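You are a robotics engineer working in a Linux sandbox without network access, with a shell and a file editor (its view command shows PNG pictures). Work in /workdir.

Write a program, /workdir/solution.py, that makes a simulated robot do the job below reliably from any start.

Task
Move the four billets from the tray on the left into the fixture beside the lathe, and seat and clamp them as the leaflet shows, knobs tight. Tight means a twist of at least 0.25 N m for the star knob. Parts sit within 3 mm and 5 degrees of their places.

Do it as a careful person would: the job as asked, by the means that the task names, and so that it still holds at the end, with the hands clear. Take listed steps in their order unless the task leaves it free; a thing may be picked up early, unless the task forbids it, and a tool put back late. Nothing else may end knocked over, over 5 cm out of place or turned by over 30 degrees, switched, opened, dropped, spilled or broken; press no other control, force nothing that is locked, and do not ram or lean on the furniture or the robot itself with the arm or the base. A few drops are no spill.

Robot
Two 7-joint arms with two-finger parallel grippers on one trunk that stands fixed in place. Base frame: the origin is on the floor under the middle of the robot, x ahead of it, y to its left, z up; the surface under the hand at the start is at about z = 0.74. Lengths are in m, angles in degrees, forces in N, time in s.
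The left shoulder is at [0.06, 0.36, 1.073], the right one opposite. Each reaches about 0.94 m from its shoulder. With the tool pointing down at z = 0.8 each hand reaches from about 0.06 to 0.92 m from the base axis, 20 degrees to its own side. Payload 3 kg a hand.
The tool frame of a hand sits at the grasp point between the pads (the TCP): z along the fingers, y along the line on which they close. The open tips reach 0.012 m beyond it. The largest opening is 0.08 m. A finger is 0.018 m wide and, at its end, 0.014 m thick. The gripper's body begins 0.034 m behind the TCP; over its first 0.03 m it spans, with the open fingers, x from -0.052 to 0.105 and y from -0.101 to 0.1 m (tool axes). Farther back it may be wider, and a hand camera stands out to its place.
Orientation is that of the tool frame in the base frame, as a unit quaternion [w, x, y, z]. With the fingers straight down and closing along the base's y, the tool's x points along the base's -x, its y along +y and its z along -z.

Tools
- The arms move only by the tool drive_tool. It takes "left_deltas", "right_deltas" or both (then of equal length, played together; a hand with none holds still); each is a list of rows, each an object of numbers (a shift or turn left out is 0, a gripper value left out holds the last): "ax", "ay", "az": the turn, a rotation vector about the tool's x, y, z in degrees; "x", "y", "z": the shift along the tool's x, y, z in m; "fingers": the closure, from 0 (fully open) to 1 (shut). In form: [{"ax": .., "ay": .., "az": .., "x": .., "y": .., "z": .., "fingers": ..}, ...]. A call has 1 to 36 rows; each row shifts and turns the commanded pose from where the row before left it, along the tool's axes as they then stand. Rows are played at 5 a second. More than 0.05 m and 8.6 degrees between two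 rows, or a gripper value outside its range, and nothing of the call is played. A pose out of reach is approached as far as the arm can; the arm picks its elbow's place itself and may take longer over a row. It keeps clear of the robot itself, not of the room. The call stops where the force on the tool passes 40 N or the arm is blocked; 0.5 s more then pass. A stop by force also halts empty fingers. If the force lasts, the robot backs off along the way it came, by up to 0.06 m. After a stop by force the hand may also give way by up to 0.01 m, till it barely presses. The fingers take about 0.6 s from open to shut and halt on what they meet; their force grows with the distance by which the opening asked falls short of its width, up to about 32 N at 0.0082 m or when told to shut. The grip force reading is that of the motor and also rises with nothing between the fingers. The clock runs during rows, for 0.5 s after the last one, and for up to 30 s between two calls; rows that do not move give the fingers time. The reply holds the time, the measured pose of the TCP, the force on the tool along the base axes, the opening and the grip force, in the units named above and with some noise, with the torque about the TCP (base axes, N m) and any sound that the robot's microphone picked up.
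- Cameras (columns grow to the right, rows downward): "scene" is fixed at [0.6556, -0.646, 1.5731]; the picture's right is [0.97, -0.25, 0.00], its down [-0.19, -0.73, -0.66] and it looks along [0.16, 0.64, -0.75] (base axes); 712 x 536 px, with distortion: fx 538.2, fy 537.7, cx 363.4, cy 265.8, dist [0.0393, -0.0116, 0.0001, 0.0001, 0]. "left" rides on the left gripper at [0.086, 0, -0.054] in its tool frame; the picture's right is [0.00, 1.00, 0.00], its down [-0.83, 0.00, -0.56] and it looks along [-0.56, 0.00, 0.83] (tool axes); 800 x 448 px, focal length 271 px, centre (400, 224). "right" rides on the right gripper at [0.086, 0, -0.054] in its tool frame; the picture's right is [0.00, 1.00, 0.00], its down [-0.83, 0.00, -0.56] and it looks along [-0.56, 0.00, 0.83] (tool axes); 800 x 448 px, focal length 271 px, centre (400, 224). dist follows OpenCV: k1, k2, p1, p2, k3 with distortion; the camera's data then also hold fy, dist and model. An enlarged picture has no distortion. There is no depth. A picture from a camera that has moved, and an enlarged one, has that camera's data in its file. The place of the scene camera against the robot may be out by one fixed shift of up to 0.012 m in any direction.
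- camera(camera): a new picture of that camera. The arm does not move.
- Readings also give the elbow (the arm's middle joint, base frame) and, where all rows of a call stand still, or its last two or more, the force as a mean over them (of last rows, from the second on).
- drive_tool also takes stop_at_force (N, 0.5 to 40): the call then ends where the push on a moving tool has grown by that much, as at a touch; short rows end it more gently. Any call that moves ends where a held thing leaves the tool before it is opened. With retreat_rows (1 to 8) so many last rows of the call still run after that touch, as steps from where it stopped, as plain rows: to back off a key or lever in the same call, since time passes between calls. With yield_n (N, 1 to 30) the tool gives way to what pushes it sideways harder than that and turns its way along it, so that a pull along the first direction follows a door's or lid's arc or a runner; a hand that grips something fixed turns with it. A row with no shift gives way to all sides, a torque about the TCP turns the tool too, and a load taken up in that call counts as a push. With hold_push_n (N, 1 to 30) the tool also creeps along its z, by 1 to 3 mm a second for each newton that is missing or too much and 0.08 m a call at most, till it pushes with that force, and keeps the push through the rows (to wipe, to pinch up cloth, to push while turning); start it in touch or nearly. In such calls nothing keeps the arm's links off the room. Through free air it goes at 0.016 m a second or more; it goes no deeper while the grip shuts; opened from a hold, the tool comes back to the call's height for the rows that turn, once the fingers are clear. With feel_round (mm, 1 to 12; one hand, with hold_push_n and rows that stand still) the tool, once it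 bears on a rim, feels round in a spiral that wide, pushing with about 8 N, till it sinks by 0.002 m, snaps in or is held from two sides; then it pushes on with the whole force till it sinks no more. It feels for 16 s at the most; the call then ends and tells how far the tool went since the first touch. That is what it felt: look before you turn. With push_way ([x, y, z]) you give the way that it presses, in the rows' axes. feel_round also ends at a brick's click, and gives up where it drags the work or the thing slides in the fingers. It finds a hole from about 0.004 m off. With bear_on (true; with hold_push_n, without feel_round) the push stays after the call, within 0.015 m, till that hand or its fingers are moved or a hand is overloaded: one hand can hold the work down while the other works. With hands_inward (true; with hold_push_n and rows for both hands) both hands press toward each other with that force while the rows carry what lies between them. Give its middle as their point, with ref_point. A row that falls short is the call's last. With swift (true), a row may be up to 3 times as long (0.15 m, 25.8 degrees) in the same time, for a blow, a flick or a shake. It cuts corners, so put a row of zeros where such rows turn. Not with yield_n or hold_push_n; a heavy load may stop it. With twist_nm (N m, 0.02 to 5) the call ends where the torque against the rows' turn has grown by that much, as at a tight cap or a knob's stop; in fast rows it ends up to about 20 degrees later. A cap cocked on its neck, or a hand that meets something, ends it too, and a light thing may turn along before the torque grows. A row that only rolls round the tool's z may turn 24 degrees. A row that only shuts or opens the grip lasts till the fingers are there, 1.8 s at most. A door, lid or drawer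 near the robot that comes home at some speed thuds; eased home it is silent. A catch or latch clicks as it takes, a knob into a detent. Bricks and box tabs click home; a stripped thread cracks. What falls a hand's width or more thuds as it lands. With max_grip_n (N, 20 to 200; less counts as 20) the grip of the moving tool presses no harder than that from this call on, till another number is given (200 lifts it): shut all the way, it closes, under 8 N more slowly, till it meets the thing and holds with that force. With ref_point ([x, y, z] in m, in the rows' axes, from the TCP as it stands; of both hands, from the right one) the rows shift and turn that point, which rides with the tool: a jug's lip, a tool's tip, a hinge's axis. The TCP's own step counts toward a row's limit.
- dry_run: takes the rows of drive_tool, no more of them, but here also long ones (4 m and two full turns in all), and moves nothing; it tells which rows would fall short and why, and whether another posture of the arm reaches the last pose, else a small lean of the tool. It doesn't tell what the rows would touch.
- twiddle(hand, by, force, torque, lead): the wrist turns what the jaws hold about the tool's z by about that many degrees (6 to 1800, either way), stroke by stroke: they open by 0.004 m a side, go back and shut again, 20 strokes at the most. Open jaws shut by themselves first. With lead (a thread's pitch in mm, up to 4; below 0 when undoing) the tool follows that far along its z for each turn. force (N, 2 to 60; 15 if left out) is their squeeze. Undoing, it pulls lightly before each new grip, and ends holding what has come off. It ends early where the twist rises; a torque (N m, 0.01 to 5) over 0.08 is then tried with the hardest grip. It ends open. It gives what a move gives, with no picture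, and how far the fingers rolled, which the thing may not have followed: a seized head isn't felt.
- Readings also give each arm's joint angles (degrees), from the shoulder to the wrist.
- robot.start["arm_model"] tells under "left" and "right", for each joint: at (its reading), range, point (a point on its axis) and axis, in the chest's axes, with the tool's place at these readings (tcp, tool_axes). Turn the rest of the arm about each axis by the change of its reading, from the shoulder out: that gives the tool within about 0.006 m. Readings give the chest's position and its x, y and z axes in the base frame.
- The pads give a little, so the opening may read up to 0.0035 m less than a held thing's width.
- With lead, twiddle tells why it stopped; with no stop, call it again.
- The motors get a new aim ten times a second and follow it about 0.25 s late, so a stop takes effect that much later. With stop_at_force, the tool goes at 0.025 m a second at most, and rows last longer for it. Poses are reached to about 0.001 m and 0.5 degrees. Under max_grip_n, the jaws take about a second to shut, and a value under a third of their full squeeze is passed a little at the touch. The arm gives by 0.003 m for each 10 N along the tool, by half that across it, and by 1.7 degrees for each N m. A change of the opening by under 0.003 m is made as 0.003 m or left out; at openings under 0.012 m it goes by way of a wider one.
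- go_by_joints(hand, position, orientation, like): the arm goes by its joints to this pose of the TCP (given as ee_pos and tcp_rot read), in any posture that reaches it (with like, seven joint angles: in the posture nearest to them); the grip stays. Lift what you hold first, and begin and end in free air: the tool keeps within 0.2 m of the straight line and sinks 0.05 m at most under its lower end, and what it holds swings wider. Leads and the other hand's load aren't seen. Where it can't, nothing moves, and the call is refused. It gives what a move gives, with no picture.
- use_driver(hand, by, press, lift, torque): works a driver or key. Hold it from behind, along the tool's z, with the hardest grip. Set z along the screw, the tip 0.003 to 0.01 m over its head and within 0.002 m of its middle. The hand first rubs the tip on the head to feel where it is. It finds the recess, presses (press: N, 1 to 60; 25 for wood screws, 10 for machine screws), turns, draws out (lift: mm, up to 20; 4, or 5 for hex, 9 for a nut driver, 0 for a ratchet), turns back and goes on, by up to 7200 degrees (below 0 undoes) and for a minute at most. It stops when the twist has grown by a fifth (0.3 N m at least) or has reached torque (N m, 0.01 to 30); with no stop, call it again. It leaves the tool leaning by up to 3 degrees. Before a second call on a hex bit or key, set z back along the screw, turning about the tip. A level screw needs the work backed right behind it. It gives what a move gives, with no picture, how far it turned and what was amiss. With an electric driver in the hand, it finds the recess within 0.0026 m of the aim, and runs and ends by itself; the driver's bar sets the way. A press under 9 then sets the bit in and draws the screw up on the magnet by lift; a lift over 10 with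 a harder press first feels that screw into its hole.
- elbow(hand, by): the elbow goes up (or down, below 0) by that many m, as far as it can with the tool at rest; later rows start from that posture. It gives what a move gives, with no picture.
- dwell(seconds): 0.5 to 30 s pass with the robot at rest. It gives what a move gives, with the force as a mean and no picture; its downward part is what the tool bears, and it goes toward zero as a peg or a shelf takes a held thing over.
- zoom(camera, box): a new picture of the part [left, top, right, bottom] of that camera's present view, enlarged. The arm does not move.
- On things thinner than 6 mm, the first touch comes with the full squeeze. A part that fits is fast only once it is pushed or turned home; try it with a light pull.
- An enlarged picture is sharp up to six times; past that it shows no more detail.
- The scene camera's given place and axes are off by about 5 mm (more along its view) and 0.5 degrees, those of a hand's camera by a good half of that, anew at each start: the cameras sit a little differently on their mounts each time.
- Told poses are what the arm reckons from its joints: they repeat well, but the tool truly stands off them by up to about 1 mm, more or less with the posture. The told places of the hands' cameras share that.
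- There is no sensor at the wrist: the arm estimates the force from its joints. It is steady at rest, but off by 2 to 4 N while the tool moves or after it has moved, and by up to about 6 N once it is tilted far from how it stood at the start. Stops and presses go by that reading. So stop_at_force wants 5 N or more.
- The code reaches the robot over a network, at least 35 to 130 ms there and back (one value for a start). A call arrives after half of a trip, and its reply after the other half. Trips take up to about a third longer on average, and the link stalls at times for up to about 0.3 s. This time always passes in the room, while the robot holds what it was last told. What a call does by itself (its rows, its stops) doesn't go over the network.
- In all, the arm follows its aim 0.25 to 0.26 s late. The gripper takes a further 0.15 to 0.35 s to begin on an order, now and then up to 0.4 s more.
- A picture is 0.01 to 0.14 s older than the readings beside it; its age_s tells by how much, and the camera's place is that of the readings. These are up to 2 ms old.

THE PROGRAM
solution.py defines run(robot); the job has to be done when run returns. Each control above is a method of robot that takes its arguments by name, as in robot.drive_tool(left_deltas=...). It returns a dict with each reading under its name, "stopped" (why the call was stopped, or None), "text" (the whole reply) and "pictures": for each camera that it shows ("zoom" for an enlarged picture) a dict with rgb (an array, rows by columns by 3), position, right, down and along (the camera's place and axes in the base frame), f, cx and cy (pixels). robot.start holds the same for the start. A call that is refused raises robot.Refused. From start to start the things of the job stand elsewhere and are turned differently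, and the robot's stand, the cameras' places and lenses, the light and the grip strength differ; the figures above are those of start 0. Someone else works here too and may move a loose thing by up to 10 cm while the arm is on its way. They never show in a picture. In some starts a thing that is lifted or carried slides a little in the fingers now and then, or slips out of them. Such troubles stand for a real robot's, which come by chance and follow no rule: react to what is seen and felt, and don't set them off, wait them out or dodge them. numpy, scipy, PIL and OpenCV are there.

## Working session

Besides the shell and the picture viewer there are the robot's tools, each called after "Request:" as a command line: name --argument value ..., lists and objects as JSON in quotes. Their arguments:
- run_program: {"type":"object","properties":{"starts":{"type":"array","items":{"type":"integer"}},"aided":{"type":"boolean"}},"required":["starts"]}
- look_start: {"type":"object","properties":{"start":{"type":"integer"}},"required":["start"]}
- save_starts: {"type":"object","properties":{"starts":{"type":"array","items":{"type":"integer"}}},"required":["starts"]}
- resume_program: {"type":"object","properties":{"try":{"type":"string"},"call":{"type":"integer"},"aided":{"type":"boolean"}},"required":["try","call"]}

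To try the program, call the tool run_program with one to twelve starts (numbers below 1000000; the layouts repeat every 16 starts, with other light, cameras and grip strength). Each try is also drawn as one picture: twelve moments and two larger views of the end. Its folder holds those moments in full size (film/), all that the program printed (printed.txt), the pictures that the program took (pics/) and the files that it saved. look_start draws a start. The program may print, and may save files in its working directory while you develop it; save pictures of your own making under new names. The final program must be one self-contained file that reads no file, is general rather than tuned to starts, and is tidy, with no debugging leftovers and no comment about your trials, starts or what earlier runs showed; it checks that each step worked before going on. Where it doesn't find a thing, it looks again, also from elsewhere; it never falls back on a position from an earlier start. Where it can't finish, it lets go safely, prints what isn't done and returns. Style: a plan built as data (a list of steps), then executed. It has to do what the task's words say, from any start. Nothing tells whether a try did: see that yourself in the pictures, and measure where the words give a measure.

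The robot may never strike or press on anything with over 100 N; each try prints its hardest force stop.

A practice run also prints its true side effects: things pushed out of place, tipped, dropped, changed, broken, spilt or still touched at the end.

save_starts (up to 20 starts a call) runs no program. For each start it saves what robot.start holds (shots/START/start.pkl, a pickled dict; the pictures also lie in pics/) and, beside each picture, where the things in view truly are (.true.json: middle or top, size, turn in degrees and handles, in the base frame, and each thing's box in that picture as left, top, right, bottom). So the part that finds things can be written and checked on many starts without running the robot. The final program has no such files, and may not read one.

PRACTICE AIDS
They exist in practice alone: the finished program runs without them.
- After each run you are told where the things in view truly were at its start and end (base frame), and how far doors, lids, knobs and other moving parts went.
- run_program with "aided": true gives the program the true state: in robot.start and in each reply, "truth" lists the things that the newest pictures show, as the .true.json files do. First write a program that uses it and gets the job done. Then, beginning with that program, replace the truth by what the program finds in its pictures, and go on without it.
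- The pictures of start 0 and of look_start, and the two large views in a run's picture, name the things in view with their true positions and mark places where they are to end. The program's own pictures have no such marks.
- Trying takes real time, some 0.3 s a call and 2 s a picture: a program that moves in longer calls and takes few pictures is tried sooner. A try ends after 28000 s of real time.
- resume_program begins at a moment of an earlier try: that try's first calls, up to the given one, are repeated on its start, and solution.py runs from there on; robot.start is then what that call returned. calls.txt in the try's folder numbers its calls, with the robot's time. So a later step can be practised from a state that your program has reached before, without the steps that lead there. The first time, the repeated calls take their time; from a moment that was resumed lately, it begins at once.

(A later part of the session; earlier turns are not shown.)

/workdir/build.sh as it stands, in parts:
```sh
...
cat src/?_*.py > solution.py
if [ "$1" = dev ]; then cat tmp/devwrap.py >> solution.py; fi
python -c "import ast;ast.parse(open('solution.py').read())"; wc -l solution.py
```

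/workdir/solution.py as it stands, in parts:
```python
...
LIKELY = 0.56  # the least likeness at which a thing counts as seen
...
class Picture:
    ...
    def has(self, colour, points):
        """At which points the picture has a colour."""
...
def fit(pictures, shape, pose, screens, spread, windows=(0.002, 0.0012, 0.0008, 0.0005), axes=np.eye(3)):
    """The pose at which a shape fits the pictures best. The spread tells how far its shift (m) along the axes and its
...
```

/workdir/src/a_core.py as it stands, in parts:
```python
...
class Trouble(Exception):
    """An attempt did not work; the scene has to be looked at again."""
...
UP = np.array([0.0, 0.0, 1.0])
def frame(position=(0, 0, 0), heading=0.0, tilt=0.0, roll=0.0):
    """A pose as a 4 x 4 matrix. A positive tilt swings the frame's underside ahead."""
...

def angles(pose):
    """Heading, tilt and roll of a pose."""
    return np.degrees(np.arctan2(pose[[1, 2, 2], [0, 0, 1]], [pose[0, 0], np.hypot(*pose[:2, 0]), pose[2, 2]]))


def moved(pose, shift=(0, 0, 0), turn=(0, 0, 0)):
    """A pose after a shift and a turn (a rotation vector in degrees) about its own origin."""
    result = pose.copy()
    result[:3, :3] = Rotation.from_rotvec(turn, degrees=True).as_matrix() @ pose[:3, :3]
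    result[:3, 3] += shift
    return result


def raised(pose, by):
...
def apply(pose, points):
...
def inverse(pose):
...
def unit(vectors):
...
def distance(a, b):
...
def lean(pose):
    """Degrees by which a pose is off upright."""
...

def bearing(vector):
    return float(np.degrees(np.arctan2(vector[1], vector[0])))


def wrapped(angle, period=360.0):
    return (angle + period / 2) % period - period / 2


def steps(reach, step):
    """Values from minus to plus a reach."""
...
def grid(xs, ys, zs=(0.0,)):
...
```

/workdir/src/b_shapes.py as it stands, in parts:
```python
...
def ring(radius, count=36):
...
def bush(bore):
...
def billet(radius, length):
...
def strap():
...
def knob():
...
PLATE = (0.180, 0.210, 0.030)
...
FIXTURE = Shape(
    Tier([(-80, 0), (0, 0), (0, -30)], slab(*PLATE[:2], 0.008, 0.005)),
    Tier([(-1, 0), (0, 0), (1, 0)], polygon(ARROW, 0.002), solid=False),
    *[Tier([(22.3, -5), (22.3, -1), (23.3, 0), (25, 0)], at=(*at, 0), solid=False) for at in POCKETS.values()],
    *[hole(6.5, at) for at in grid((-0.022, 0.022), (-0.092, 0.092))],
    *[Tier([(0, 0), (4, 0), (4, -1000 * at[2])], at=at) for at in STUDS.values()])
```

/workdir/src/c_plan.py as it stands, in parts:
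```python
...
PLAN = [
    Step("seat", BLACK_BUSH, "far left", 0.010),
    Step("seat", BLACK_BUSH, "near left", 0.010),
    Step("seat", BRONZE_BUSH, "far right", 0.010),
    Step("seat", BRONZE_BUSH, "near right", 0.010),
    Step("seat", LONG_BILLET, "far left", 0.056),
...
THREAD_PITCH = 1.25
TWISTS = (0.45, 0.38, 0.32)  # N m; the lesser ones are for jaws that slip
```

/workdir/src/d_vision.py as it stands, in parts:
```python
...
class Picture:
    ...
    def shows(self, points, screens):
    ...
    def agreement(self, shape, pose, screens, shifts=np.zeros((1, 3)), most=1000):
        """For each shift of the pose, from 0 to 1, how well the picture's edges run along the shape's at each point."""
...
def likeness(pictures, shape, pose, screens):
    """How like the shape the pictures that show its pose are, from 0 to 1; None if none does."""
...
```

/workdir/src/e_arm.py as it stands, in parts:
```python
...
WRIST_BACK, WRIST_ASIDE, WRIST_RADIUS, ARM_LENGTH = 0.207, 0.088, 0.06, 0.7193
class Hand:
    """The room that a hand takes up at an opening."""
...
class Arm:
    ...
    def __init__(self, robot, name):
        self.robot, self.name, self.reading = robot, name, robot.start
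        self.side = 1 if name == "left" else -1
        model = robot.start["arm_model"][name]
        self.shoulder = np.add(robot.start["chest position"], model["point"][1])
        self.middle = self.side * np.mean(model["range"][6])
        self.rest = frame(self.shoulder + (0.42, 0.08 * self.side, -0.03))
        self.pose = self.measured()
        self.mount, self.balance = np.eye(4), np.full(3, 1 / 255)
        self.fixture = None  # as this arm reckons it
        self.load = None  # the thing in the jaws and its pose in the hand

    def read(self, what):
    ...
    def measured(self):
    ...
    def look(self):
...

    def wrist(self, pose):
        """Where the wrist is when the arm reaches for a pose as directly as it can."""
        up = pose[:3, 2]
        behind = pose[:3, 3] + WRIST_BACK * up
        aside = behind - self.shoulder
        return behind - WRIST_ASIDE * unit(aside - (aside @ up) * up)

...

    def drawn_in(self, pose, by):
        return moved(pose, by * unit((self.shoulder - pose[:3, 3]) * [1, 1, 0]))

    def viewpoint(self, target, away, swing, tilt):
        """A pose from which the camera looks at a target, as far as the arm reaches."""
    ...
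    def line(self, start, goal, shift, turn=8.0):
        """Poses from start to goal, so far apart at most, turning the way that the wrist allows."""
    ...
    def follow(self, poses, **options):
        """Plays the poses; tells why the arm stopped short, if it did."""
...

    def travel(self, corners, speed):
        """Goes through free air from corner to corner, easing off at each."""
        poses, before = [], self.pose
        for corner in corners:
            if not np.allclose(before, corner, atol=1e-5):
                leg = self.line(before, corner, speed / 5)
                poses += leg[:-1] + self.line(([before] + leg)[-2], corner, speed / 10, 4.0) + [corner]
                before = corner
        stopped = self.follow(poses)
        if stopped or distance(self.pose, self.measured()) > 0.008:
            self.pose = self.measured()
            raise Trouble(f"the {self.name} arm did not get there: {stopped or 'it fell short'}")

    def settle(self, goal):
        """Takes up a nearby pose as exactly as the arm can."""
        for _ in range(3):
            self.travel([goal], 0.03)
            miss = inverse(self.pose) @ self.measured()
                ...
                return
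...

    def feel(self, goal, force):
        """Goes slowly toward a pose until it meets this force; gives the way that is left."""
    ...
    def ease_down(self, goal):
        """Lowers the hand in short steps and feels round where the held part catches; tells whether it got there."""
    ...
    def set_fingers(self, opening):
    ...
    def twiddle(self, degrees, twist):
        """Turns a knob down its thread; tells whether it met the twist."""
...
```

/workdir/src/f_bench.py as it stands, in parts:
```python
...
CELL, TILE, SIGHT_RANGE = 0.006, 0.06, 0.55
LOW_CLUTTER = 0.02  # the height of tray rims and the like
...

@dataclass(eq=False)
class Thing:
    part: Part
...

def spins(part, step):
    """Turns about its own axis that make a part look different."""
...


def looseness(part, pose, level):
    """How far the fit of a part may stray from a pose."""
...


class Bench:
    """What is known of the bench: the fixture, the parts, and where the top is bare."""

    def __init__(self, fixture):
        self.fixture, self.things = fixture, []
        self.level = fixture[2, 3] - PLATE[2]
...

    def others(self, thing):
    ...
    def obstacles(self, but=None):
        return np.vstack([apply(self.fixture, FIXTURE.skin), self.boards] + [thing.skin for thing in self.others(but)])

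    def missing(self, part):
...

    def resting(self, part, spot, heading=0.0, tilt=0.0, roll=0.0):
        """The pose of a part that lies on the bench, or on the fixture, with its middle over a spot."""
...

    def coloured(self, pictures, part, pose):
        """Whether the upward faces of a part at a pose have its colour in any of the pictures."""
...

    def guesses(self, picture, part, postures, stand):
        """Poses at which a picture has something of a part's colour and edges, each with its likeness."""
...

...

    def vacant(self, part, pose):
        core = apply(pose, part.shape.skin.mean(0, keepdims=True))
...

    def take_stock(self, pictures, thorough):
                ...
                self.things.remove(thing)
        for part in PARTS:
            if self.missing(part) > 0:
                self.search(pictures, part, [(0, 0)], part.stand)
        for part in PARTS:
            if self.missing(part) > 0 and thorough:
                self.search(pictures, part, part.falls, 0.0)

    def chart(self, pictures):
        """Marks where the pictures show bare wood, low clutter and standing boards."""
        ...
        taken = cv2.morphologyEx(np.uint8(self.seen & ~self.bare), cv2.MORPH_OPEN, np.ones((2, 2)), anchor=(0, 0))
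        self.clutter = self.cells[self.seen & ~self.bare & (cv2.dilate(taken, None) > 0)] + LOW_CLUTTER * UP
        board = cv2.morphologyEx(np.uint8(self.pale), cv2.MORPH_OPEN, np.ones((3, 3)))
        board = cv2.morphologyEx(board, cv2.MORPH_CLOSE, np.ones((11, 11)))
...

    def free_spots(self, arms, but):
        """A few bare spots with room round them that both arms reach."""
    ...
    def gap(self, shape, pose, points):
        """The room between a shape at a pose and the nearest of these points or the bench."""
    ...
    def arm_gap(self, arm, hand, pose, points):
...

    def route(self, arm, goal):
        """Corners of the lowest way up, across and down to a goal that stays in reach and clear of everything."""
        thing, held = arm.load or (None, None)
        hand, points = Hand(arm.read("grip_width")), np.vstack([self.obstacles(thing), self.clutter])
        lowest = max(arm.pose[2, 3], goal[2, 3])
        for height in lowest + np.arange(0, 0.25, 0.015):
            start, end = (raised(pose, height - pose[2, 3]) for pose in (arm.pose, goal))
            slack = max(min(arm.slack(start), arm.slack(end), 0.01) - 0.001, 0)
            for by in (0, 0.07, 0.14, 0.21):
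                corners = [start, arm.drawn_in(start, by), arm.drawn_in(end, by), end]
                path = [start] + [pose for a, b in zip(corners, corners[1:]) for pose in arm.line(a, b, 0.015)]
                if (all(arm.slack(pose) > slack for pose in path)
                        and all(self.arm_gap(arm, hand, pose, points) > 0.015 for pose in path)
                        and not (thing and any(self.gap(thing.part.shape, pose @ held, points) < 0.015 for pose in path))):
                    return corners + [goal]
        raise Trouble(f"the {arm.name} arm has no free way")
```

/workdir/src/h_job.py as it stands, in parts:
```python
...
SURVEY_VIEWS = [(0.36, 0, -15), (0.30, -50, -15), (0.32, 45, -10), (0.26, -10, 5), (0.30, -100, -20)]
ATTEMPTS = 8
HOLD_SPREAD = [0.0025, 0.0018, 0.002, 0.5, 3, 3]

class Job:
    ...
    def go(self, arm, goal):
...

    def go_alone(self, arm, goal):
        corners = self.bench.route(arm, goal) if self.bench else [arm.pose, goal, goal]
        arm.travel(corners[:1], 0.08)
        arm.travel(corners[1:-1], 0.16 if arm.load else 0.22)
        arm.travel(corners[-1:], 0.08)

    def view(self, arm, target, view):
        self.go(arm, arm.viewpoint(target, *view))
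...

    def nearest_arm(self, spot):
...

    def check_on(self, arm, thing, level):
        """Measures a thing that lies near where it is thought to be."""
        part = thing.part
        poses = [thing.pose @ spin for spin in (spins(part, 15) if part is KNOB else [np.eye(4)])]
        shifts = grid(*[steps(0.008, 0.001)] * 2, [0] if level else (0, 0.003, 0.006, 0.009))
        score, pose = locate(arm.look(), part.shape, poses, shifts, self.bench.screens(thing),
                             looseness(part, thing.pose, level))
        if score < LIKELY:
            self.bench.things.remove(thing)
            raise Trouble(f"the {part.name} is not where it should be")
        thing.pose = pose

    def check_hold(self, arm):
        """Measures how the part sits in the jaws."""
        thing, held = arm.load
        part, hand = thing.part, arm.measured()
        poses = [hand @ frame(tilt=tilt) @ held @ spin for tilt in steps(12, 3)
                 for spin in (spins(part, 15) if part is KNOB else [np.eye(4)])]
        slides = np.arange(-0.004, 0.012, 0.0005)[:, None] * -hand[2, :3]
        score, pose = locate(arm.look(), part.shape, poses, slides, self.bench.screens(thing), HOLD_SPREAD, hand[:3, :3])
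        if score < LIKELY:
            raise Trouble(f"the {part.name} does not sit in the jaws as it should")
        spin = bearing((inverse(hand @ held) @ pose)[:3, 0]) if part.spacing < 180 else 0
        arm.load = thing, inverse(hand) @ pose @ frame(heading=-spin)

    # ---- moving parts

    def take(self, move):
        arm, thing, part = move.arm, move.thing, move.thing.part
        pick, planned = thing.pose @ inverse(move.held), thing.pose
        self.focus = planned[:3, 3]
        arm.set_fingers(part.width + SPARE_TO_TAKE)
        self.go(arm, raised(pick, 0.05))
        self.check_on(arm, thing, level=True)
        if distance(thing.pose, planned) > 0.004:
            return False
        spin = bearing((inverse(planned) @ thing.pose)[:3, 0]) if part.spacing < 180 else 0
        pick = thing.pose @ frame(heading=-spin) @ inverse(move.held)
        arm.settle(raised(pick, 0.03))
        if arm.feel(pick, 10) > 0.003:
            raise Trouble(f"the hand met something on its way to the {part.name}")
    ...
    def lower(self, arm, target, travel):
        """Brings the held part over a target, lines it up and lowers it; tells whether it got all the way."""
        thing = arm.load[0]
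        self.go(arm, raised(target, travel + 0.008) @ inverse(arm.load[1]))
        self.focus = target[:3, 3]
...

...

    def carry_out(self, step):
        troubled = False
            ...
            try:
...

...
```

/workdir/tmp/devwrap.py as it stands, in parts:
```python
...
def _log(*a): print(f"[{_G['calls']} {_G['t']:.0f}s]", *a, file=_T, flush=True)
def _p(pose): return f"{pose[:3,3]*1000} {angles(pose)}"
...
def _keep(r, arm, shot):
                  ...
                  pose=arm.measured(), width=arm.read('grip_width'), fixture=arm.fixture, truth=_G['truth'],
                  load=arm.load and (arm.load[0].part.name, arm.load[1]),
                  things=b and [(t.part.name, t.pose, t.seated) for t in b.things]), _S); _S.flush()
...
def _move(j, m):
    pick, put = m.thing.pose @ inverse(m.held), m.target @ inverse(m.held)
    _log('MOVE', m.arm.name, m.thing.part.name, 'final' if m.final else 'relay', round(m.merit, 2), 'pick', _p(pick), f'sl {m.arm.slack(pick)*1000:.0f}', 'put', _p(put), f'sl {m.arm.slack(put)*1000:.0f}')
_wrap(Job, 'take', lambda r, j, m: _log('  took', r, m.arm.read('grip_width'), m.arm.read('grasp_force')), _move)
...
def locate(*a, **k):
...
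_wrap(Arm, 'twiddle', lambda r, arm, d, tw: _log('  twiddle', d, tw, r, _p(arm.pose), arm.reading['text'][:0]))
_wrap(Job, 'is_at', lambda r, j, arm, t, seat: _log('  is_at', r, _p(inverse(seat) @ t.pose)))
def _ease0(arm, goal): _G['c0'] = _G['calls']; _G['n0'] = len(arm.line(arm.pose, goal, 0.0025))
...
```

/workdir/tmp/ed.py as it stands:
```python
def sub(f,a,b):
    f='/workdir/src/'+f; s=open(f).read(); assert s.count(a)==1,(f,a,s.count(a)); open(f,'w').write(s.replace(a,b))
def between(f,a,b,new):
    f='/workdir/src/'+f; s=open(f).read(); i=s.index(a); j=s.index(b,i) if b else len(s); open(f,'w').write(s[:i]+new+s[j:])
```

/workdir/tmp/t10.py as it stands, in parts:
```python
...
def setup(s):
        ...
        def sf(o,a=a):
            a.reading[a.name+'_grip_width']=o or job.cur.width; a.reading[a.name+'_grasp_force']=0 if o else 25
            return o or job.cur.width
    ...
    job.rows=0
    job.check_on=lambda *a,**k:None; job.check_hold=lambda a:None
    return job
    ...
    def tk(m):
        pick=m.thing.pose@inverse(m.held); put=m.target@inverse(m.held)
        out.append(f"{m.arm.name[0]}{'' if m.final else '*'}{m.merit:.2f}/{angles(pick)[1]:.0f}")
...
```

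View /workdir/tmp/a.png

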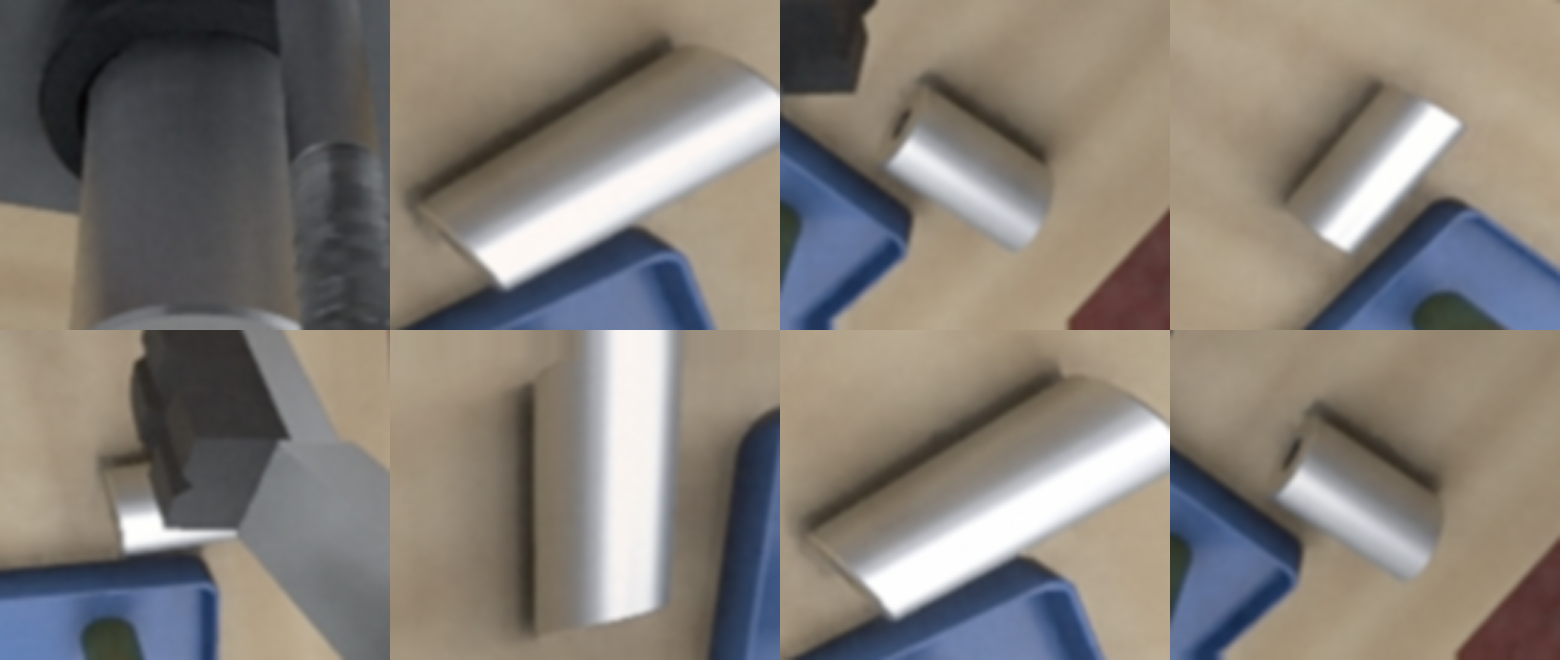

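```bash
cd /workdir && python - <<'EOF'
exec(open('/workdir/tmp/ed.py').read())
between('a_core.py','def angles','def moved','''def angles(poses):
    """Heading, tilt and roll of a pose, or of each of many."""
    ahead = poses[..., :3, 0]
    return np.degrees([np.arctan2(ahead[..., 1], ahead[..., 0]), np.arcsin(np.clip(ahead[..., 2], -1, 1)),
                       np.arctan2(poses[..., 2, 1], poses[..., 2, 2])])


''')
between('a_core.py','def bearing','def wrapped','''def bearing(vectors):
    return np.degrees(np.arctan2(vectors[..., 1], vectors[..., 0]))


''')
between('c_plan.py','@dataclass(eq=False)\nclass Part','@dataclass\nclass Step','''class Grip:
    """A width between the jaws, and the hand's poses on a part at every tilt about the line on which they close."""

    def __init__(self, width, depth, roll=0):
        self.width, self.depth = width, depth
        self.holds = np.array([frame((0, 0, -depth), roll=roll) @ frame(tilt=tilt) for tilt in range(-180, 180, 2)])


@dataclass(eq=False)
class Part:
    name: str
    shape: Shape
    colour: tuple  # ranges of hue, saturation and value
    grips: tuple  # the usual one first
    turns: np.ndarray  # those that leave it the same to the jaws
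    period: int  # degrees of turn after which it looks the same; 0 if it is round
    travel: float  # from first meeting its place to being seated
    drop: float  # it is let go this far above its seat
    stands: tuple  # how far above the bench it may be, as laid out first
    falls: tuple  # postures in which it may lie after a fall


def turns(spacing):
    return np.array([frame(heading=heading) for heading in range(0, 360, spacing)])


BLACK = ((-180, 180), (0.0, 1.0), (0.0, 0.34))
BRONZE = ((18, 41), (0.45, 1.0), (0.15, 3.0))
BRASS = ((35, 75), (0.43, 1.0), (0.15, 3.0))
RED = ((-20, 16), (0.4, 1.0), (0.25, 3.0))
PALE = ((-180, 180), (0.0, 0.22), (0.32, 3.0))
WOOD = np.array([0.50, 0.445, 0.335])
UPRIGHT, ASLANT, LYING, INVERTED = (frame(tilt=tilt) for tilt in (0, 78, 90, 180))


def bush_part(name, bore, colour):
    return Part(name, bush(bore), colour, (Grip(0.052, -0.002), Grip(0.044, 0.028)), turns(15), period=0,
                travel=0.018, drop=0.004, stands=(0.0,), falls=(ASLANT, LYING, INVERTED))


def billet_part(name, radius, length, colour):
    width, middle = radius / 500, length / 2000
    grips = Grip(width, 0.008), Grip(width, middle), Grip(2 * middle, middle, roll=90)
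    end_for_end = np.vstack([turns(15), frame((0, 0, -2 * middle), tilt=180) @ turns(15)])
    return Part(name, billet(radius, length), colour, grips, end_for_end, period=0,
                travel=0.029, drop=0.001, stands=(0.002,), falls=(LYING, ASLANT))


BLACK_BUSH = bush_part("black seat bush", 18.3, BLACK)
BRONZE_BUSH = bush_part("bronze seat bush", 15.3, BRONZE)
LONG_BILLET = billet_part("long aluminium billet", 18, 75, PALE)
SHORT_BILLET = billet_part("short brass billet", 15, 62, BRASS)
STRAP = Part("strap clamp", strap(), BLACK, (Grip(0.024, 0.005),), turns(180), period=180,
             travel=0.027, drop=0.001, stands=(0.009, 0.0, 0.015), falls=tuple(frame(roll=roll) for roll in (49, 90, 180)))
KNOB = Part("star knob", knob(), RED, (Grip(0.038, 0.006), Grip(0.022, 0.031)), turns(30), period=60,
            travel=0.0055, drop=0.0, stands=(0.0,), falls=(LYING, LYING @ frame(heading=30), INVERTED))
PARTS = (KNOB, BRONZE_BUSH, BLACK_BUSH, SHORT_BILLET, LONG_BILLET, STRAP)


''')
# ---- arm
between('e_arm.py','    def wrist(self','    def drawn_in','''    def wrist(self, poses):
        """Where the wrist is when the arm reaches for a pose as directly as it can."""
        up = poses[..., :3, 2]
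        behind = poses[..., :3, 3] + WRIST_BACK * up
        aside = behind - self.shoulder
        return behind - WRIST_ASIDE * unit(aside - (aside * up).sum(-1, keepdims=True) * up)

    def slack(self, poses):
        """The reach that is left at a pose."""
        return ARM_LENGTH - np.linalg.norm(self.wrist(poses) - self.shoulder, axis=-1)

    def twist(self, poses):
        """Degrees between the last joint at a pose and the middle of its range."""
        return wrapped(bearing(poses[..., :3, 0]) - bearing(poses[..., :3, 3] - self.shoulder) - self.middle)

    def comfort(self, poses):
        """From 0 to 1: how easily the arm takes up a pose."""
        _, tilt, roll = angles(poses)
        outward = unit((poses[..., :3, 3] - self.shoulder) * [1, 1, 0])
        twist = abs(self.twist(poses)) + np.degrees(abs(np.cross(poses[..., :3, 2], outward)[..., 2]))
        ease = np.minimum(np.sqrt(np.maximum(self.slack(poses), 0) / 0.025), (158 - twist) / 40).clip(0, 1)
        return ease * (abs(roll) < 12) * (-62 < tilt) * (tilt < 46) * (1 - abs(tilt) / 150 - twist / 1500)

''')
between('e_arm.py','    def travel(self','    def settle','''    def travel(self, *legs):
        """Goes through free air to one pose after another, each at its speed, easing off at each."""
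        poses, before = [], self.pose
        for corner, speed in legs:
            if not np.allclose(before, corner, atol=1e-5):
                leg = self.line(before, corner, speed / 5)
                poses += leg[:-1] + self.line(([before] + leg)[-2], corner, speed / 10, 4.0) + [corner]
                before = corner
        stopped = self.follow(poses)
        if stopped or distance(self.pose, self.measured()) > 0.008:
            self.pose = self.measured()
            raise Trouble(f"the {self.name} arm did not get there: {stopped or 'it fell short'}")

''')
sub('e_arm.py','self.travel([goal], 0.03)','self.travel((goal, 0.03))')
sub('e_arm.py','self.load = None  # the thing in the jaws and its pose in the hand','self.load = None  # the move whose thing is in the jaws')
# ---- bench
between('f_bench.py','def spins','class Bench','''def spins(part):
    """Turns about its own axis that the jaws don't tell apart, though a picture does."""
    return turns(15)[:4] if part is KNOB else [UPRIGHT]


def looseness(part, level):
    """How far the fit of a part may stray from where it is thought to be."""
    tip = 0 if level else 8
    return [0.005, 0.005, 0.004, tip, tip, 8 if part.period or tip else 0]


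''')
between('f_bench.py','    def resting(self','    def coloured','''    def resting(self, part, spot, posture=UPRIGHT):
        """The pose of a part that lies on the bench, or on the fixture, with its middle over a spot."""
        skin = apply(posture, part.shape.skin)
        on_plate = (np.abs(apply(inverse(self.fixture), spot)[:2]) < np.array(PLATE[:2]) / 2).all()
        middle = (skin.min(0) + skin.max(0)) / 2
        return moved(posture, (*(spot - middle)[:2], self.level + on_plate * PLATE[2] - skin[:, 2].min()))

''')
between('f_bench.py','    def guesses(self','    def vacant','''    def places(self, picture, part, posture, stand):
        """Poses of a part in a posture, each with the shifts at which the picture has something of its colour."""
        shifts, probes = grid(*[steps(TILE / 2, 0.002)] * 2), ring(part.grips[0].width / 2 - 0.003, 8)
        spots = apply(self.fixture, grid(steps(0.24, TILE), steps(0.54, TILE)))
        period = part.period if abs(posture[2, 2]) > 0.99 else 360
        for spot in spots[np.linalg.norm(spots - picture.eye, axis=1) < SIGHT_RANGE]:
            crown = (*spot[:2], stand + apply(self.resting(part, spot, posture), part.shape.skin)[:, 2].max())
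            likely = shifts[picture.has(part.colour, crown + shifts[:, None] + probes).mean(1) > 0.3]
            likely = likely[picture.shows(crown + likely, self.screens()[1:])]
            for heading in range(0, period or 1, 6) if len(likely) else ():
                yield raised(self.resting(part, spot, frame(heading=heading) @ posture), stand), likely

    def seats(self, part):
        """Poses of a part that has fallen into one of its seats or stuck there, each with a few shifts."""
        shifts = grid(*[steps(0.004, 0.002)] * 2, np.arange(0, part.travel + 0.002, 0.002))
        for step, (tilt, roll), spin in itertools.product(PLAN, grid(*[steps(6, 6)] * 2)[:, :2], spins(part)):
            if step.part is part:
                yield step.seat(self.fixture) @ frame(tilt=tilt, roll=roll) @ spin, shifts

    def search(self, pictures, part, places, level):
        """Adds the missing parts of a kind that the pictures show at any of the places given for each."""
        guesses, tried = [], []
        for picture in pictures if self.missing(part) else ():
            for pose, shifts in places(picture):
                each = picture.agreement(part.shape, pose, [], shifts, most=70)
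                scores = np.zeros(1) if each is None else each.mean(1)
                guesses += [(scores[best], moved(pose, shifts[best])) for best in np.argsort(-scores)[:9]
                            if scores[best] > max(0.85 * scores.max(), 0.7 * LIKELY)]
        for _, pose in sorted(guesses, key=first, reverse=True):
            if not self.missing(part) or len(tried) > 20:
                return
            if self.vacant(part, pose) and not any(np.allclose(pose, other, atol=0.006) for other in tried):
                tried.append(pose)
                pose = fit(pictures, part.shape, pose, self.screens(), looseness(part, level))
                score = likeness(pictures, part.shape, pose, self.screens()) or 0
                if score > LIKELY and self.vacant(part, pose) and self.coloured(pictures, part, pose):
                    self.things.append(Thing(part, pose))

''')
between('f_bench.py','''        for part in PARTS:
            if self.missing(part) > 0:''','    def chart','''        for part in PARTS:
            self.search(pictures, part, lambda picture: self.places(picture, part, UPRIGHT, part.stands[0]), level=True)
        for part in PARTS if thorough else ():
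            ways = [(posture, stand) for posture in (UPRIGHT, *part.falls) for stand in part.stands]
            self.search(pictures, part, lambda picture: itertools.chain(
                self.seats(part), *[self.places(picture, part, *way) for way in ways]), level=False)

''')
sub('f_bench.py','''        self.clutter = self.cells[self.seen & ~self.bare & (cv2.dilate(taken, None) > 0)] + LOW_CLUTTER * UP
''','''        rims = (cv2.dilate(taken, None) > 0) & (cv2.dilate(np.uint8(self.bare), None, iterations=2) > 0)
        self.clutter = self.cells[self.seen & ~self.bare & rims] + LOW_CLUTTER * UP
''')
sub('f_bench.py','''np.vstack([apply(self.fixture, FIXTURE.skin), self.boards] + [thing.skin for thing in self.others(but)])''','''np.vstack([apply(self.fixture, FIXTURE.skin), self.boards, *self.bumps] + [thing.skin for thing in self.others(but)])''')
sub('f_bench.py','self.fixture, self.things = fixture, []','self.fixture, self.things, self.bumps = fixture, [], []')
sub('f_bench.py','thing, held = arm.load or (None, None)','thing, held = (arm.load.thing, arm.load.held) if arm.load else (None, None)')
EOF
cat > src/g_moves.py <<'EOF'
# ---------------------------------------------------------------- choosing how to move a part

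SPARE_TO_TAKE, SPARE_TO_LET_GO = 0.014, 0.008  # opening of the jaws beyond a part's width
STOPOVERS = [[UPRIGHT], turns(45) @ LYING]  # postures in which a part may be put down to be taken anew
GOOD_ENOUGH = 0.15


@dataclass
class Move:
    merit: float
    arm: Arm
    thing: Thing
    width: float  # between the jaws
    held: np.ndarray  # the part's pose in the hand
    start: np.ndarray  # the part's pose where it is taken
    target: np.ndarray  # and where it is let go
    final: bool


def stances(part, pose, holds):
    """The hand's poses on a part: for each hold, one for each of the part's turns."""
    if 3 < lean(pose) < 177 and not part.period or 45 < lean(pose) < 135 and part is KNOB:
        pose = pose @ frame(heading=bearing(pose[2, :3]))
    return pose @ part.turns @ holds[:, None]


def best_stance(bench, arm, options, opening, points):
    """The merit and the pose of the best of these hand poses for reach and for room."""
    hand, ease, best = Hand(opening), arm.comfort(options), (0.0, None)
    for index in np.argsort(-ease):
        if ease[index] <= best[0]:
            break
        room = np.clip((bench.arm_gap(arm, hand, options[index], points) - 0.0005) / 0.008, 0, 1)
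        tidy = np.clip(0.5 + bench.gap(hand, options[index], bench.clutter) / 0.012, 0.05, 1) if room else 0
        best = max(best, (ease[index] * room * tidy, options[index]), key=first)
    return best


def best_move(bench, arms, thing, targets, final):
    """The best move of a thing to a target, which is given for each arm; None if there is none."""
    part, best = thing.part, Move(0.0, *[None] * 7)
    without = bench.obstacles(thing)
    everything = np.vstack([without, thing.skin])
    for grip, (arm, target) in itertools.product(part.grips[:1] if final else part.grips, zip(arms, targets)):
        picks, puts = stances(part, thing.pose, grip.holds), stances(part, target, grip.holds)
        bounds = arm.comfort(picks).max(1) * arm.comfort(puts).max(1)
        for index in np.argsort(-bounds):
            if bounds[index] <= best.merit:
                break
            take, pick = best_stance(bench, arm, picks[index], grip.width + SPARE_TO_TAKE, everything)
            if take > best.merit:
                leave, put = best_stance(bench, arm, puts[index], grip.width + SPARE_TO_LET_GO, without)
                if take * leave > best.merit:
                    held = inverse(grip.holds[index])
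                    best = Move(take * leave, arm, thing, grip.width, held, pick @ held, put @ held, final)
    return best if best.merit else None


def next_move(bench, arms, things, seats, stopovers=STOPOVERS):
    """The move that brings one of these things to a seat, or else the first move of a way there; None if there is none."""
    moves = [move for thing in things if (move := best_move(bench, arms, thing, seats, final=True))]
    for count, postures in enumerate(stopovers):
        if moves and (lean(moves[0].thing.pose) < 45 or max(move.merit for move in moves) > GOOD_ENOUGH):
            break
        for thing in things:
            for spot, posture in itertools.product(bench.free_spots(arms, thing), postures):
                target = raised(bench.resting(thing.part, spot, posture), 0.002)
                move = best_move(bench, arms, thing, [target] * len(arms), final=False)
                if move and move.merit > max([other.merit for other in moves], default=0):
                    laid_out, thing.pose = thing.pose, move.target
                    then = next_move(bench, arms, [thing], seats, stopovers[:count])
                    thing.pose = laid_out
                    move.merit *= 0.7 * then.merit if then else 0
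                    moves += [move] if then else []
                    if move.merit > GOOD_ENOUGH:
                        break
    return max(moves, key=lambda move: move.merit, default=None)


EOF
python - <<'EOF'
exec(open('/workdir/tmp/ed.py').read())
between('h_job.py','    def go_alone','    def view(','''    def go_alone(self, arm, goal):
        up, *across, down = self.bench.route(arm, goal) if self.bench else [arm.pose, goal, goal]
        arm.travel((up, 0.08), *[(corner, 0.16 if arm.load else 0.22) for corner in across], (down, 0.08))

''')
between('h_job.py','    def check_on','    def carry_out','''    def check_on(self, arm, thing, level):
        """Measures a thing that lies near where it is thought to be."""
        part = thing.part
        shifts = grid(*[steps(0.008, 0.001)] * 2, [0] if level else (0, 0.003, 0.006, 0.009))
        score, pose = locate(arm.look(), part.shape, thing.pose @ spins(part), shifts, self.bench.screens(thing),
                             looseness(part, level))
        if score < 0.9 * LIKELY:
            self.bench.things.remove(thing)
            raise Trouble(f"the {part.name} is not where it should be")
        thing.pose = pose

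    def check_hold(self, arm):
        """Measures how the part sits in the jaws; gives the shift by which the same picture corrects the fixture."""
        move, hand, picture = arm.load, arm.measured(), arm.look()
        part, screens = move.thing.part, self.bench.screens(move.thing)
        poses = [hand @ frame(tilt=tilt) @ move.held @ spin for tilt in steps(12, 3) for spin in spins(part)]
        slides = np.arange(-0.004, 0.012, 0.0005)[:, None] * -hand[2, :3]
        score, pose = locate(picture, part.shape, poses, slides, screens, HOLD_SPREAD, hand[:3, :3])
        if score < 0.8 * LIKELY:
            raise Trouble(f"the {part.name} does not sit in the jaws as it should")
        move.held = inverse(hand) @ unspun(part, pose, hand @ move.held)
        fixture = fit([picture], FIXTURE, arm.fixture, screens[1:] + [(part.shape.solids, pose)], [0.002] * 3 + [0] * 3)
        return (fixture - arm.fixture)[:3, 3]

    def is_at(self, arm, thing, step):
        self.check_on(arm, thing, level=False)
        seat = step.seat(arm.fixture)
        askew = wrapped(angles(thing.pose)[0] - angles(seat)[0], 180) if thing.part is STRAP else 0
        return distance(thing.pose, seat) < 0.0028 and lean(thing.pose) < 4 and abs(askew) < 4

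    # ---- moving parts

    def reach_down(self, arm, grasp, what):
        """Lowers the open hand on to a part, and remembers the place of anything that it meets instead."""
        arm.travel((raised(grasp, 0.025), 0.05))
        if arm.feel(grasp, 10) > 0.003:
            tips = grid([0], (arm.read("grip_width") / 2 + 0.007) * np.array([-1, 1]), [-0.012])
            self.bench.bumps.append(apply(arm.measured(), tips))
            raise Trouble(f"the hand met something on its way to the {what.name}")
        arm.travel((grasp, 0.03))

    def take(self, move):
        """Tells whether the thing was still there to be taken as planned."""
        arm, thing, part = move.arm, move.thing, move.thing.part
        thing.pose, self.focus = move.start, move.start[:3, 3]
        arm.set_fingers(move.width + SPARE_TO_TAKE)
        self.go(arm, raised(move.start @ inverse(move.held), 0.05))
        self.check_on(arm, thing, level=lean(thing.pose) < 0.5)
        if distance(thing.pose, move.start) > 0.004:
            return False
        self.reach_down(arm, unspun(part, thing.pose, move.start) @ inverse(move.held), part)
        if abs(arm.set_fingers(0) - move.width) > 0.004:
            raise Trouble(f"the jaws did not close on the {part.name}")
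        arm.load = move
        self.bench.bumps.clear()
        return True

    def lower(self, move):
        """Brings the held part over its target, lines it up and lowers it."""
        arm, part = move.arm, move.thing.part
        travel = part.travel - part.drop if move.final else 0.004
        for _ in range(3):
            over = raised(move.target @ inverse(move.held), travel + 0.008)
            self.go(arm, over) if distance(arm.pose, over) > 0.001 else None
            self.focus = move.target[:3, 3]
            shift = self.check_hold(arm)
            put = moved(move.target, shift * move.final) @ inverse(move.held)
            hand = Hand(move.width + SPARE_TO_LET_GO)
            if not arm.comfort(put) or self.bench.arm_gap(arm, hand, put, self.bench.obstacles(move.thing)) < -0.002:
                raise Trouble(f"the {part.name} has slid too far in the jaws")
            arm.settle(raised(put, travel + 0.003))
            there = arm.ease_down(put)
            if abs(arm.read("grip_width") - move.width) > 0.004:
                raise Trouble(f"the {part.name} has slipped out")
            if there:
                return
            arm.travel((raised(arm.pose, put[2, 3] + travel + 0.008 - arm.pose[2, 3]), 0.03))
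        raise Trouble(f"the {part.name} does not go in")

    def let_go(self, arm, pose):
        arm.set_fingers(arm.load.width + SPARE_TO_LET_GO)
        arm.load.thing.pose, arm.load = pose, None
        arm.travel((raised(arm.pose, 0.05), 0.06))

    def seat(self, step):
        """Makes one move toward seating a part; tells whether it is seated."""
        part, seat = step.part, step.seat(self.bench.fixture)
        loose = [thing for thing in self.bench.things if thing.part is part and not thing.seated]
        if not loose:
            raise Trouble(f"no {part.name} is to be seen")
        thing = min(loose, key=lambda thing: distance(thing.pose, seat))
        if distance(thing.pose, seat) < 0.004:
            arm = self.nearest_arm(seat[:3, 3])
            self.go(arm, arm.viewpoint(seat[:3, 3], *CLOSE_VIEW))
            thing.seated = self.is_at(arm, thing, step)
            if thing.seated:
                return True
        seats = [raised(step.seat(arm.fixture), part.drop) for arm in self.arms]
        move = next_move(self.bench, self.arms, [thing] if distance(thing.pose, seat) < 0.07 else loose, seats)
        if not move:
            self.bench.bumps.clear()
            raise Trouble(f"no hand can bring a {part.name} to its place")
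        if not self.take(move):
            return False
        self.lower(move)
        self.let_go(move.arm, raised(move.target, -part.drop if move.final else -0.002))
        move.thing.seated = move.final and self.is_at(move.arm, move.thing, step)
        return move.thing.seated

    def tighten(self, step):
        """Runs a knob down its stud until it twice meets the twist; tells whether it ends tight on its strap."""
        thing = min(self.bench.things, key=lambda thing: distance(thing.pose, step.seat(self.bench.fixture)))
        grip, points = KNOB.grips[0], self.bench.obstacles(thing)
        holds = np.array([frame((0, 0, -grip.depth), tilt=tilt) for tilt in (0, 1.5)])
        options = []
        for arm in self.arms:
            upright = frame((*step.seat(arm.fixture)[:2, 3], thing.pose[2, 3]), angles(thing.pose)[0])
            poses = np.vstack(stances(KNOB, upright, holds))
            options.append((*best_stance(self.bench, arm, poses, grip.width + SPARE_TO_TAKE, points), arm))
        merit, grasp, arm = max(options, key=first)
        if not merit:
            raise Trouble("no hand can get at the star knob")
        self.focus = grasp[:3, 3]
        arm.set_fingers(grip.width + SPARE_TO_TAKE)
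        self.go(arm, raised(grasp, 0.025))
        self.reach_down(arm, grasp, KNOB)
        stops, lowest = 0, step.seat(arm.fixture)[2, 3] - grip.depth
        for twist in TWISTS:
            arm.travel((frame((*grasp[:2, 3], max(arm.pose[2, 3], lowest)), angles(arm.pose)[0] if stops else angles(grasp)[0],
                              angles(grasp)[1]), 0.03))
            stops = stops + 1 if arm.twiddle(720 if twist == TWISTS[0] else 120, twist) else 0
            if stops == 2:
                break
        arm.travel((raised(arm.pose, 0.05), 0.06))
        thing.pose = step.seat(arm.fixture)
        return self.is_at(arm, thing, step) and stops == 2

    # ---- when things go wrong

    def free_hands(self):
        """Sets down what a hand still holds, and lifts the hands clear."""
        for arm in self.arms:
            if arm.load and abs(arm.set_fingers(0) - arm.load.width) < 0.004:
                self.set_down(arm)
            elif arm.load:
                self.bench.things.remove(arm.load.thing)
                self.focus, arm.load = arm.pose[:3, 3], None
            if distance(arm.pose, arm.rest) > 0.01:
                arm.set_fingers(arm.read("grip_width") + SPARE_TO_LET_GO)
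                self.go_alone(arm, arm.rest)

    def set_down(self, arm):
        """Puts the held part on a free spot, upright if it can be, or else back where it came from."""
        move = arm.load
        part, points = move.thing.part, self.bench.obstacles(move.thing)
        put = move.start @ inverse(move.held)
        for postures in reversed(STOPOVERS):
            poses = [stances(part, raised(self.bench.resting(part, spot, posture), 0.002), inverse(move.held)[None])[0]
                     for spot in self.bench.free_spots(self.arms, move.thing) for posture in postures]
            merit, pose = best_stance(self.bench, arm, np.vstack(poses or [[put]]), move.width + SPARE_TO_LET_GO, points)
            put = pose if merit else put
        self.focus = put[:3, 3]
        self.go(arm, raised(put, 0.015))
        arm.feel(raised(put, -0.003), 7)
        self.let_go(arm, put @ move.held)

''')
sub('h_job.py','ATTEMPTS = 8\n','CLOSE_VIEW = (0.17, 0, 5)\nATTEMPTS = 10\n')
sub('f_bench.py','def looseness','''def unspun(part, pose, like):
    """A measured pose, turned about the part's own axis to be like another, where the jaws don't mind that turn."""
    return pose if part is STRAP else pose @ frame(heading=-bearing((inverse(like) @ pose)[:3, 0]))


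def looseness''')
sub('c_plan.py','TWISTS = (0.45, 0.38, 0.32)  # N m; the lesser ones are for jaws that slip','TWISTS = [0.45] * 6 + [0.38, 0.38, 0.32, 0.32]  # N m, one for each go; the lesser ones are for jaws that slip')
s=open('tmp/devwrap.py').read()
s=s.replace("load=arm.load and (arm.load[0].part.name, arm.load[1])","load=arm.load and (arm.load.thing.part.name, arm.load.held)")
s=s.replace("pick, put = m.thing.pose @","pick, put = m.start @").replace("arm.load[1]","arm.load.held").replace("arm.load[0]","arm.load.thing")
s=s.replace("lambda r, j, arm, t, seat: _log('  is_at', r, _p(inverse(seat) @ t.pose))","lambda r, j, arm, t, step: _log('  is_at', r, _p(inverse(step.seat(arm.fixture)) @ t.pose))")
s=s.replace("""f"[{_G['calls']} {_G['t']:.0f}s]\"""","""f"[{_G['calls']} {_G['t']:.0f}s {_tm.time()-_G['t0']:.0f}r]\"""")
s=s.replace("'shift', (arm.load.held","'loc', r * 1000, 'shift', (arm.load.held")
s=s.replace("round(m.merit, 2), 'pick'","round(m.merit, 2), f'w{m.width*1000:.0f} lean {lean(m.start):.0f}>{lean(m.target):.0f}', 'pick'")
open('tmp/devwrap.py','w').write(s)
s=open('tmp/t10.py').read()
s=s.replace("job.cur.width","(a.load.width if a.load else job.w)").replace("job.check_hold=lambda a:None","job.check_hold=lambda a:np.zeros(3)").replace("        pick=m.thing.pose@","        job.w=m.width; pick=m.start@")
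open('tmp/t10.py','w').write(s)
EOF
grep -n "spins(" src/*.py | head; python tmp/t10.py 0 1 3 9 2>&1 | tail -30
```

```text
src/f_bench.py:19:def spins(part):
src/f_bench.py:87:        for step, (tilt, roll), spin in itertools.product(PLAN, grid(*[steps(6, 6)] * 2)[:, :2], spins(part)):
src/h_job.py:96:        score, pose = locate(arm.look(), part.shape, thing.pose @ spins(part), shifts, self.bench.screens(thing),
src/h_job.py:107:        poses = [hand @ frame(tilt=tilt) @ move.held @ spin for tilt in steps(12, 3) for spin in spins(part)]
0 12 r0.08/18 l0.44/2 l*0.18/0 r0.30/10 l0.06/-44 l0.51/22 l0.82/0 l*0.40/0 r0.69/10 l0.68/12 r0.05/22 r0.02/0 r0.72/8 r0.81/0 rows 1379 29 s
1 12 r0.08/18 l0.30/8 r0.24/12 l0.04/34 l0.52/22 l0.83/0 l*0.40/0 r0.69/10 l0.69/12 r0.09/8 r0.06/0 r0.72/8 r0.81/0 rows 1286 20 s
3 12 r0.08/18 l0.44/0 r0.30/10 l0.07/28 l0.52/22 l0.83/0 l*0.40/0 r0.69/10 l0.69/12 r0.05/32 r0.03/8 l0.72/8 <tighten the left star knob: the right arm has no free way> rows 1254 21 s
9 12 r0.08/18 l0.48/0 r0.18/14 l0.12/24 l0.51/22 l0.82/0 l*0.39/0 r0.68/10 l0.68/12 r0.03/8 r0.02/0 r0.71/8 r0.81/0 rows 1271 22 s
```

```bash
cd /workdir && python - <<'EOF'
exec(open('/workdir/tmp/ed.py').read())
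between('f_bench.py','    def route(self',None,'''    def route(self, arm, goal):
        """Corners of a way up, across and down to a goal that stays in reach and clear of everything."""
        load = arm.load
        hand, points = Hand(arm.read("grip_width")), np.vstack([self.obstacles(load and load.thing), self.clutter])
        level = max(arm.pose[2, 3], goal[2, 3])
        for height in [*np.arange(level, level + 0.25, 0.015), *np.arange(level, goal[2, 3] - 0.015, -0.015)[1:]]:
            start, end = (raised(pose, max(height - pose[2, 3], 0)) for pose in (arm.pose, goal))
            slack = max(min(arm.slack(start), arm.slack(end), 0.01) - 0.001, 0)
            for by in (0, 0.07, 0.14, 0.21):
                corners = [start, arm.drawn_in(start, by), arm.drawn_in(end, by), end]
                path = [start] + [pose for a, b in zip(corners, corners[1:]) for pose in arm.line(a, b, 0.015)]
                if (arm.slack(np.array(path)).min() > slack
                        and all(self.arm_gap(arm, hand, pose, points) > 0.015 for pose in path)
                        and all(self.gap(load.thing.part.shape, pose @ load.held, points) > 0.015 for pose in path if load)):
                    return corners + [goal]
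        raise Trouble(f"the {arm.name} arm has no free way")


''')
sub('g_moves.py','tidy = np.clip(0.5 + bench.gap(hand, options[index], bench.clutter) / 0.012, 0.05, 1) if room else 0','tidy = room and np.clip(bench.gap(hand, options[index], bench.clutter) / 0.004, 0.1, 1)')
EOF
python tmp/t10.py 2>&1 | tail -30
```

```text
0 12 r0.08/18 l0.44/2 l*0.18/0 r0.30/10 l0.06/-44 l0.51/22 l0.82/0 l*0.40/0 r0.69/10 l0.68/12 r0.07/8 r0.05/0 r0.72/8 r0.81/0 rows 1377 30 s
1 12 r0.08/18 l0.30/8 r0.24/12 l0.04/34 l0.52/22 l0.83/0 l*0.40/0 r0.69/10 l0.69/12 r0.07/8 r0.05/0 r0.72/8 r0.81/0 rows 1284 21 s
2 12 r0.08/18 l0.35/4 r0.11/20 l0.06/-44 l0.52/22 l0.83/0 l*0.40/0 r0.69/10 l0.69/12 r0.66/8 r0.05/0 r0.72/8 r0.81/0 rows 1330 17 s
3 12 r0.08/18 l0.44/0 r0.30/10 l0.07/28 l0.52/22 l0.83/0 l*0.40/0 r0.69/10 l0.69/12 r0.07/8 r0.05/0 l0.72/8 r0.81/0 rows 1371 20 s
4 12 r0.08/18 l0.49/0 r0.29/10 l0.07/-44 l0.52/22 l0.83/0 l*0.40/0 r0.69/10 l0.69/12 r0.06/8 r0.04/22 r0.72/8 r0.80/0 <seat the right star knob: the left arm has no free way> rows 1242 15 s
5 12 r0.08/18 l0.47/0 r0.28/10 l0.09/26 l0.52/22 l0.82/0 l*0.40/0 r0.69/10 l0.69/12 r0.68/8 r0.05/0 r0.71/8 r0.80/0 rows 1291 15 s
6 12 r0.08/18 l0.43/0 r0.22/14 l0.09/26 l0.51/22 l0.82/0 l*0.40/0 r0.69/10 l0.68/12 r0.07/8 r0.04/8 r0.72/8 r0.80/0 rows 1280 18 s
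7 12 r0.08/18 l0.49/0 r0.29/10 l0.15/24 l0.51/22 l0.79/2 l*0.40/0 r0.69/10 l0.68/12 r0.06/10 r0.03/24 r0.72/8 r0.80/0 rows 1273 17 s
8 12 l0.07/18 l0.49/0 r0.30/10 l0.14/24 l0.52/22 l0.83/0 l*0.41/0 r0.69/10 l0.69/12 r0.07/8 r0.04/22 r0.72/8 r0.80/0 rows 1235 14 s
9 12 r0.08/18 l0.48/0 r0.18/14 l0.12/24 l0.51/22 l0.82/0 l*0.39/0 r0.68/10 l0.68/12 r0.07/8 r0.05/0 r0.71/8 r0.81/0 rows 1271 16 s
10 12 r0.08/18 l0.49/0 r0.29/10 l0.07/28 l0.51/22 l0.81/0 l*0.40/0 r0.69/10 l0.68/12 r0.06/8 r0.04/22 r0.72/8 r0.80/0 rows 1273 15 s
11 12 r0.08/18 l0.31/6 r0.29/10 l0.04/-42 l0.51/22 l0.82/0 r0.02/44 l0.68/12 r0.67/8 r0.05/0 r0.72/8 r0.81/0 <seat the right star knob: the left arm has no free way> rows 1229 10 s
12 12 r0.08/18 l0.43/0 r0.22/14 l0.06/34 l0.51/22 l0.82/0 r0.01/40 l0.68/12 r0.07/8 r0.04/24 r0.72/8 r0.81/0 <seat the right star knob: the left arm has no free way> rows 1182 12 s
13 12 r0.08/18 l0.49/0 r0.21/14 l0.07/-44 l0.51/22 l0.82/0 r0.02/44 l0.68/12 r0.06/8 r0.03/24 r0.72/8 r0.81/0 rows 1271 9 s
14 12 r0.08/18 l0.40/4 r0.12/18 l0.07/-44 l0.51/22 l0.74/6 l*0.40/0 r0.69/10 l0.68/12 r0.06/8 r0.04/6 r0.71/8 r0.80/0 <seat the right star knob: the left arm has no free way> rows 1283 12 s
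15 12 r0.08/18 l0.49/0 r0.28/10 l0.06/-44 l0.52/22 l0.75/6 l*0.40/0 r0.69/10 l0.69/12 r0.07/8 r0.05/0 r0.71/8 r0.80/0 <seat the right star knob: the left arm has no free way> rows 1256 13 s
```

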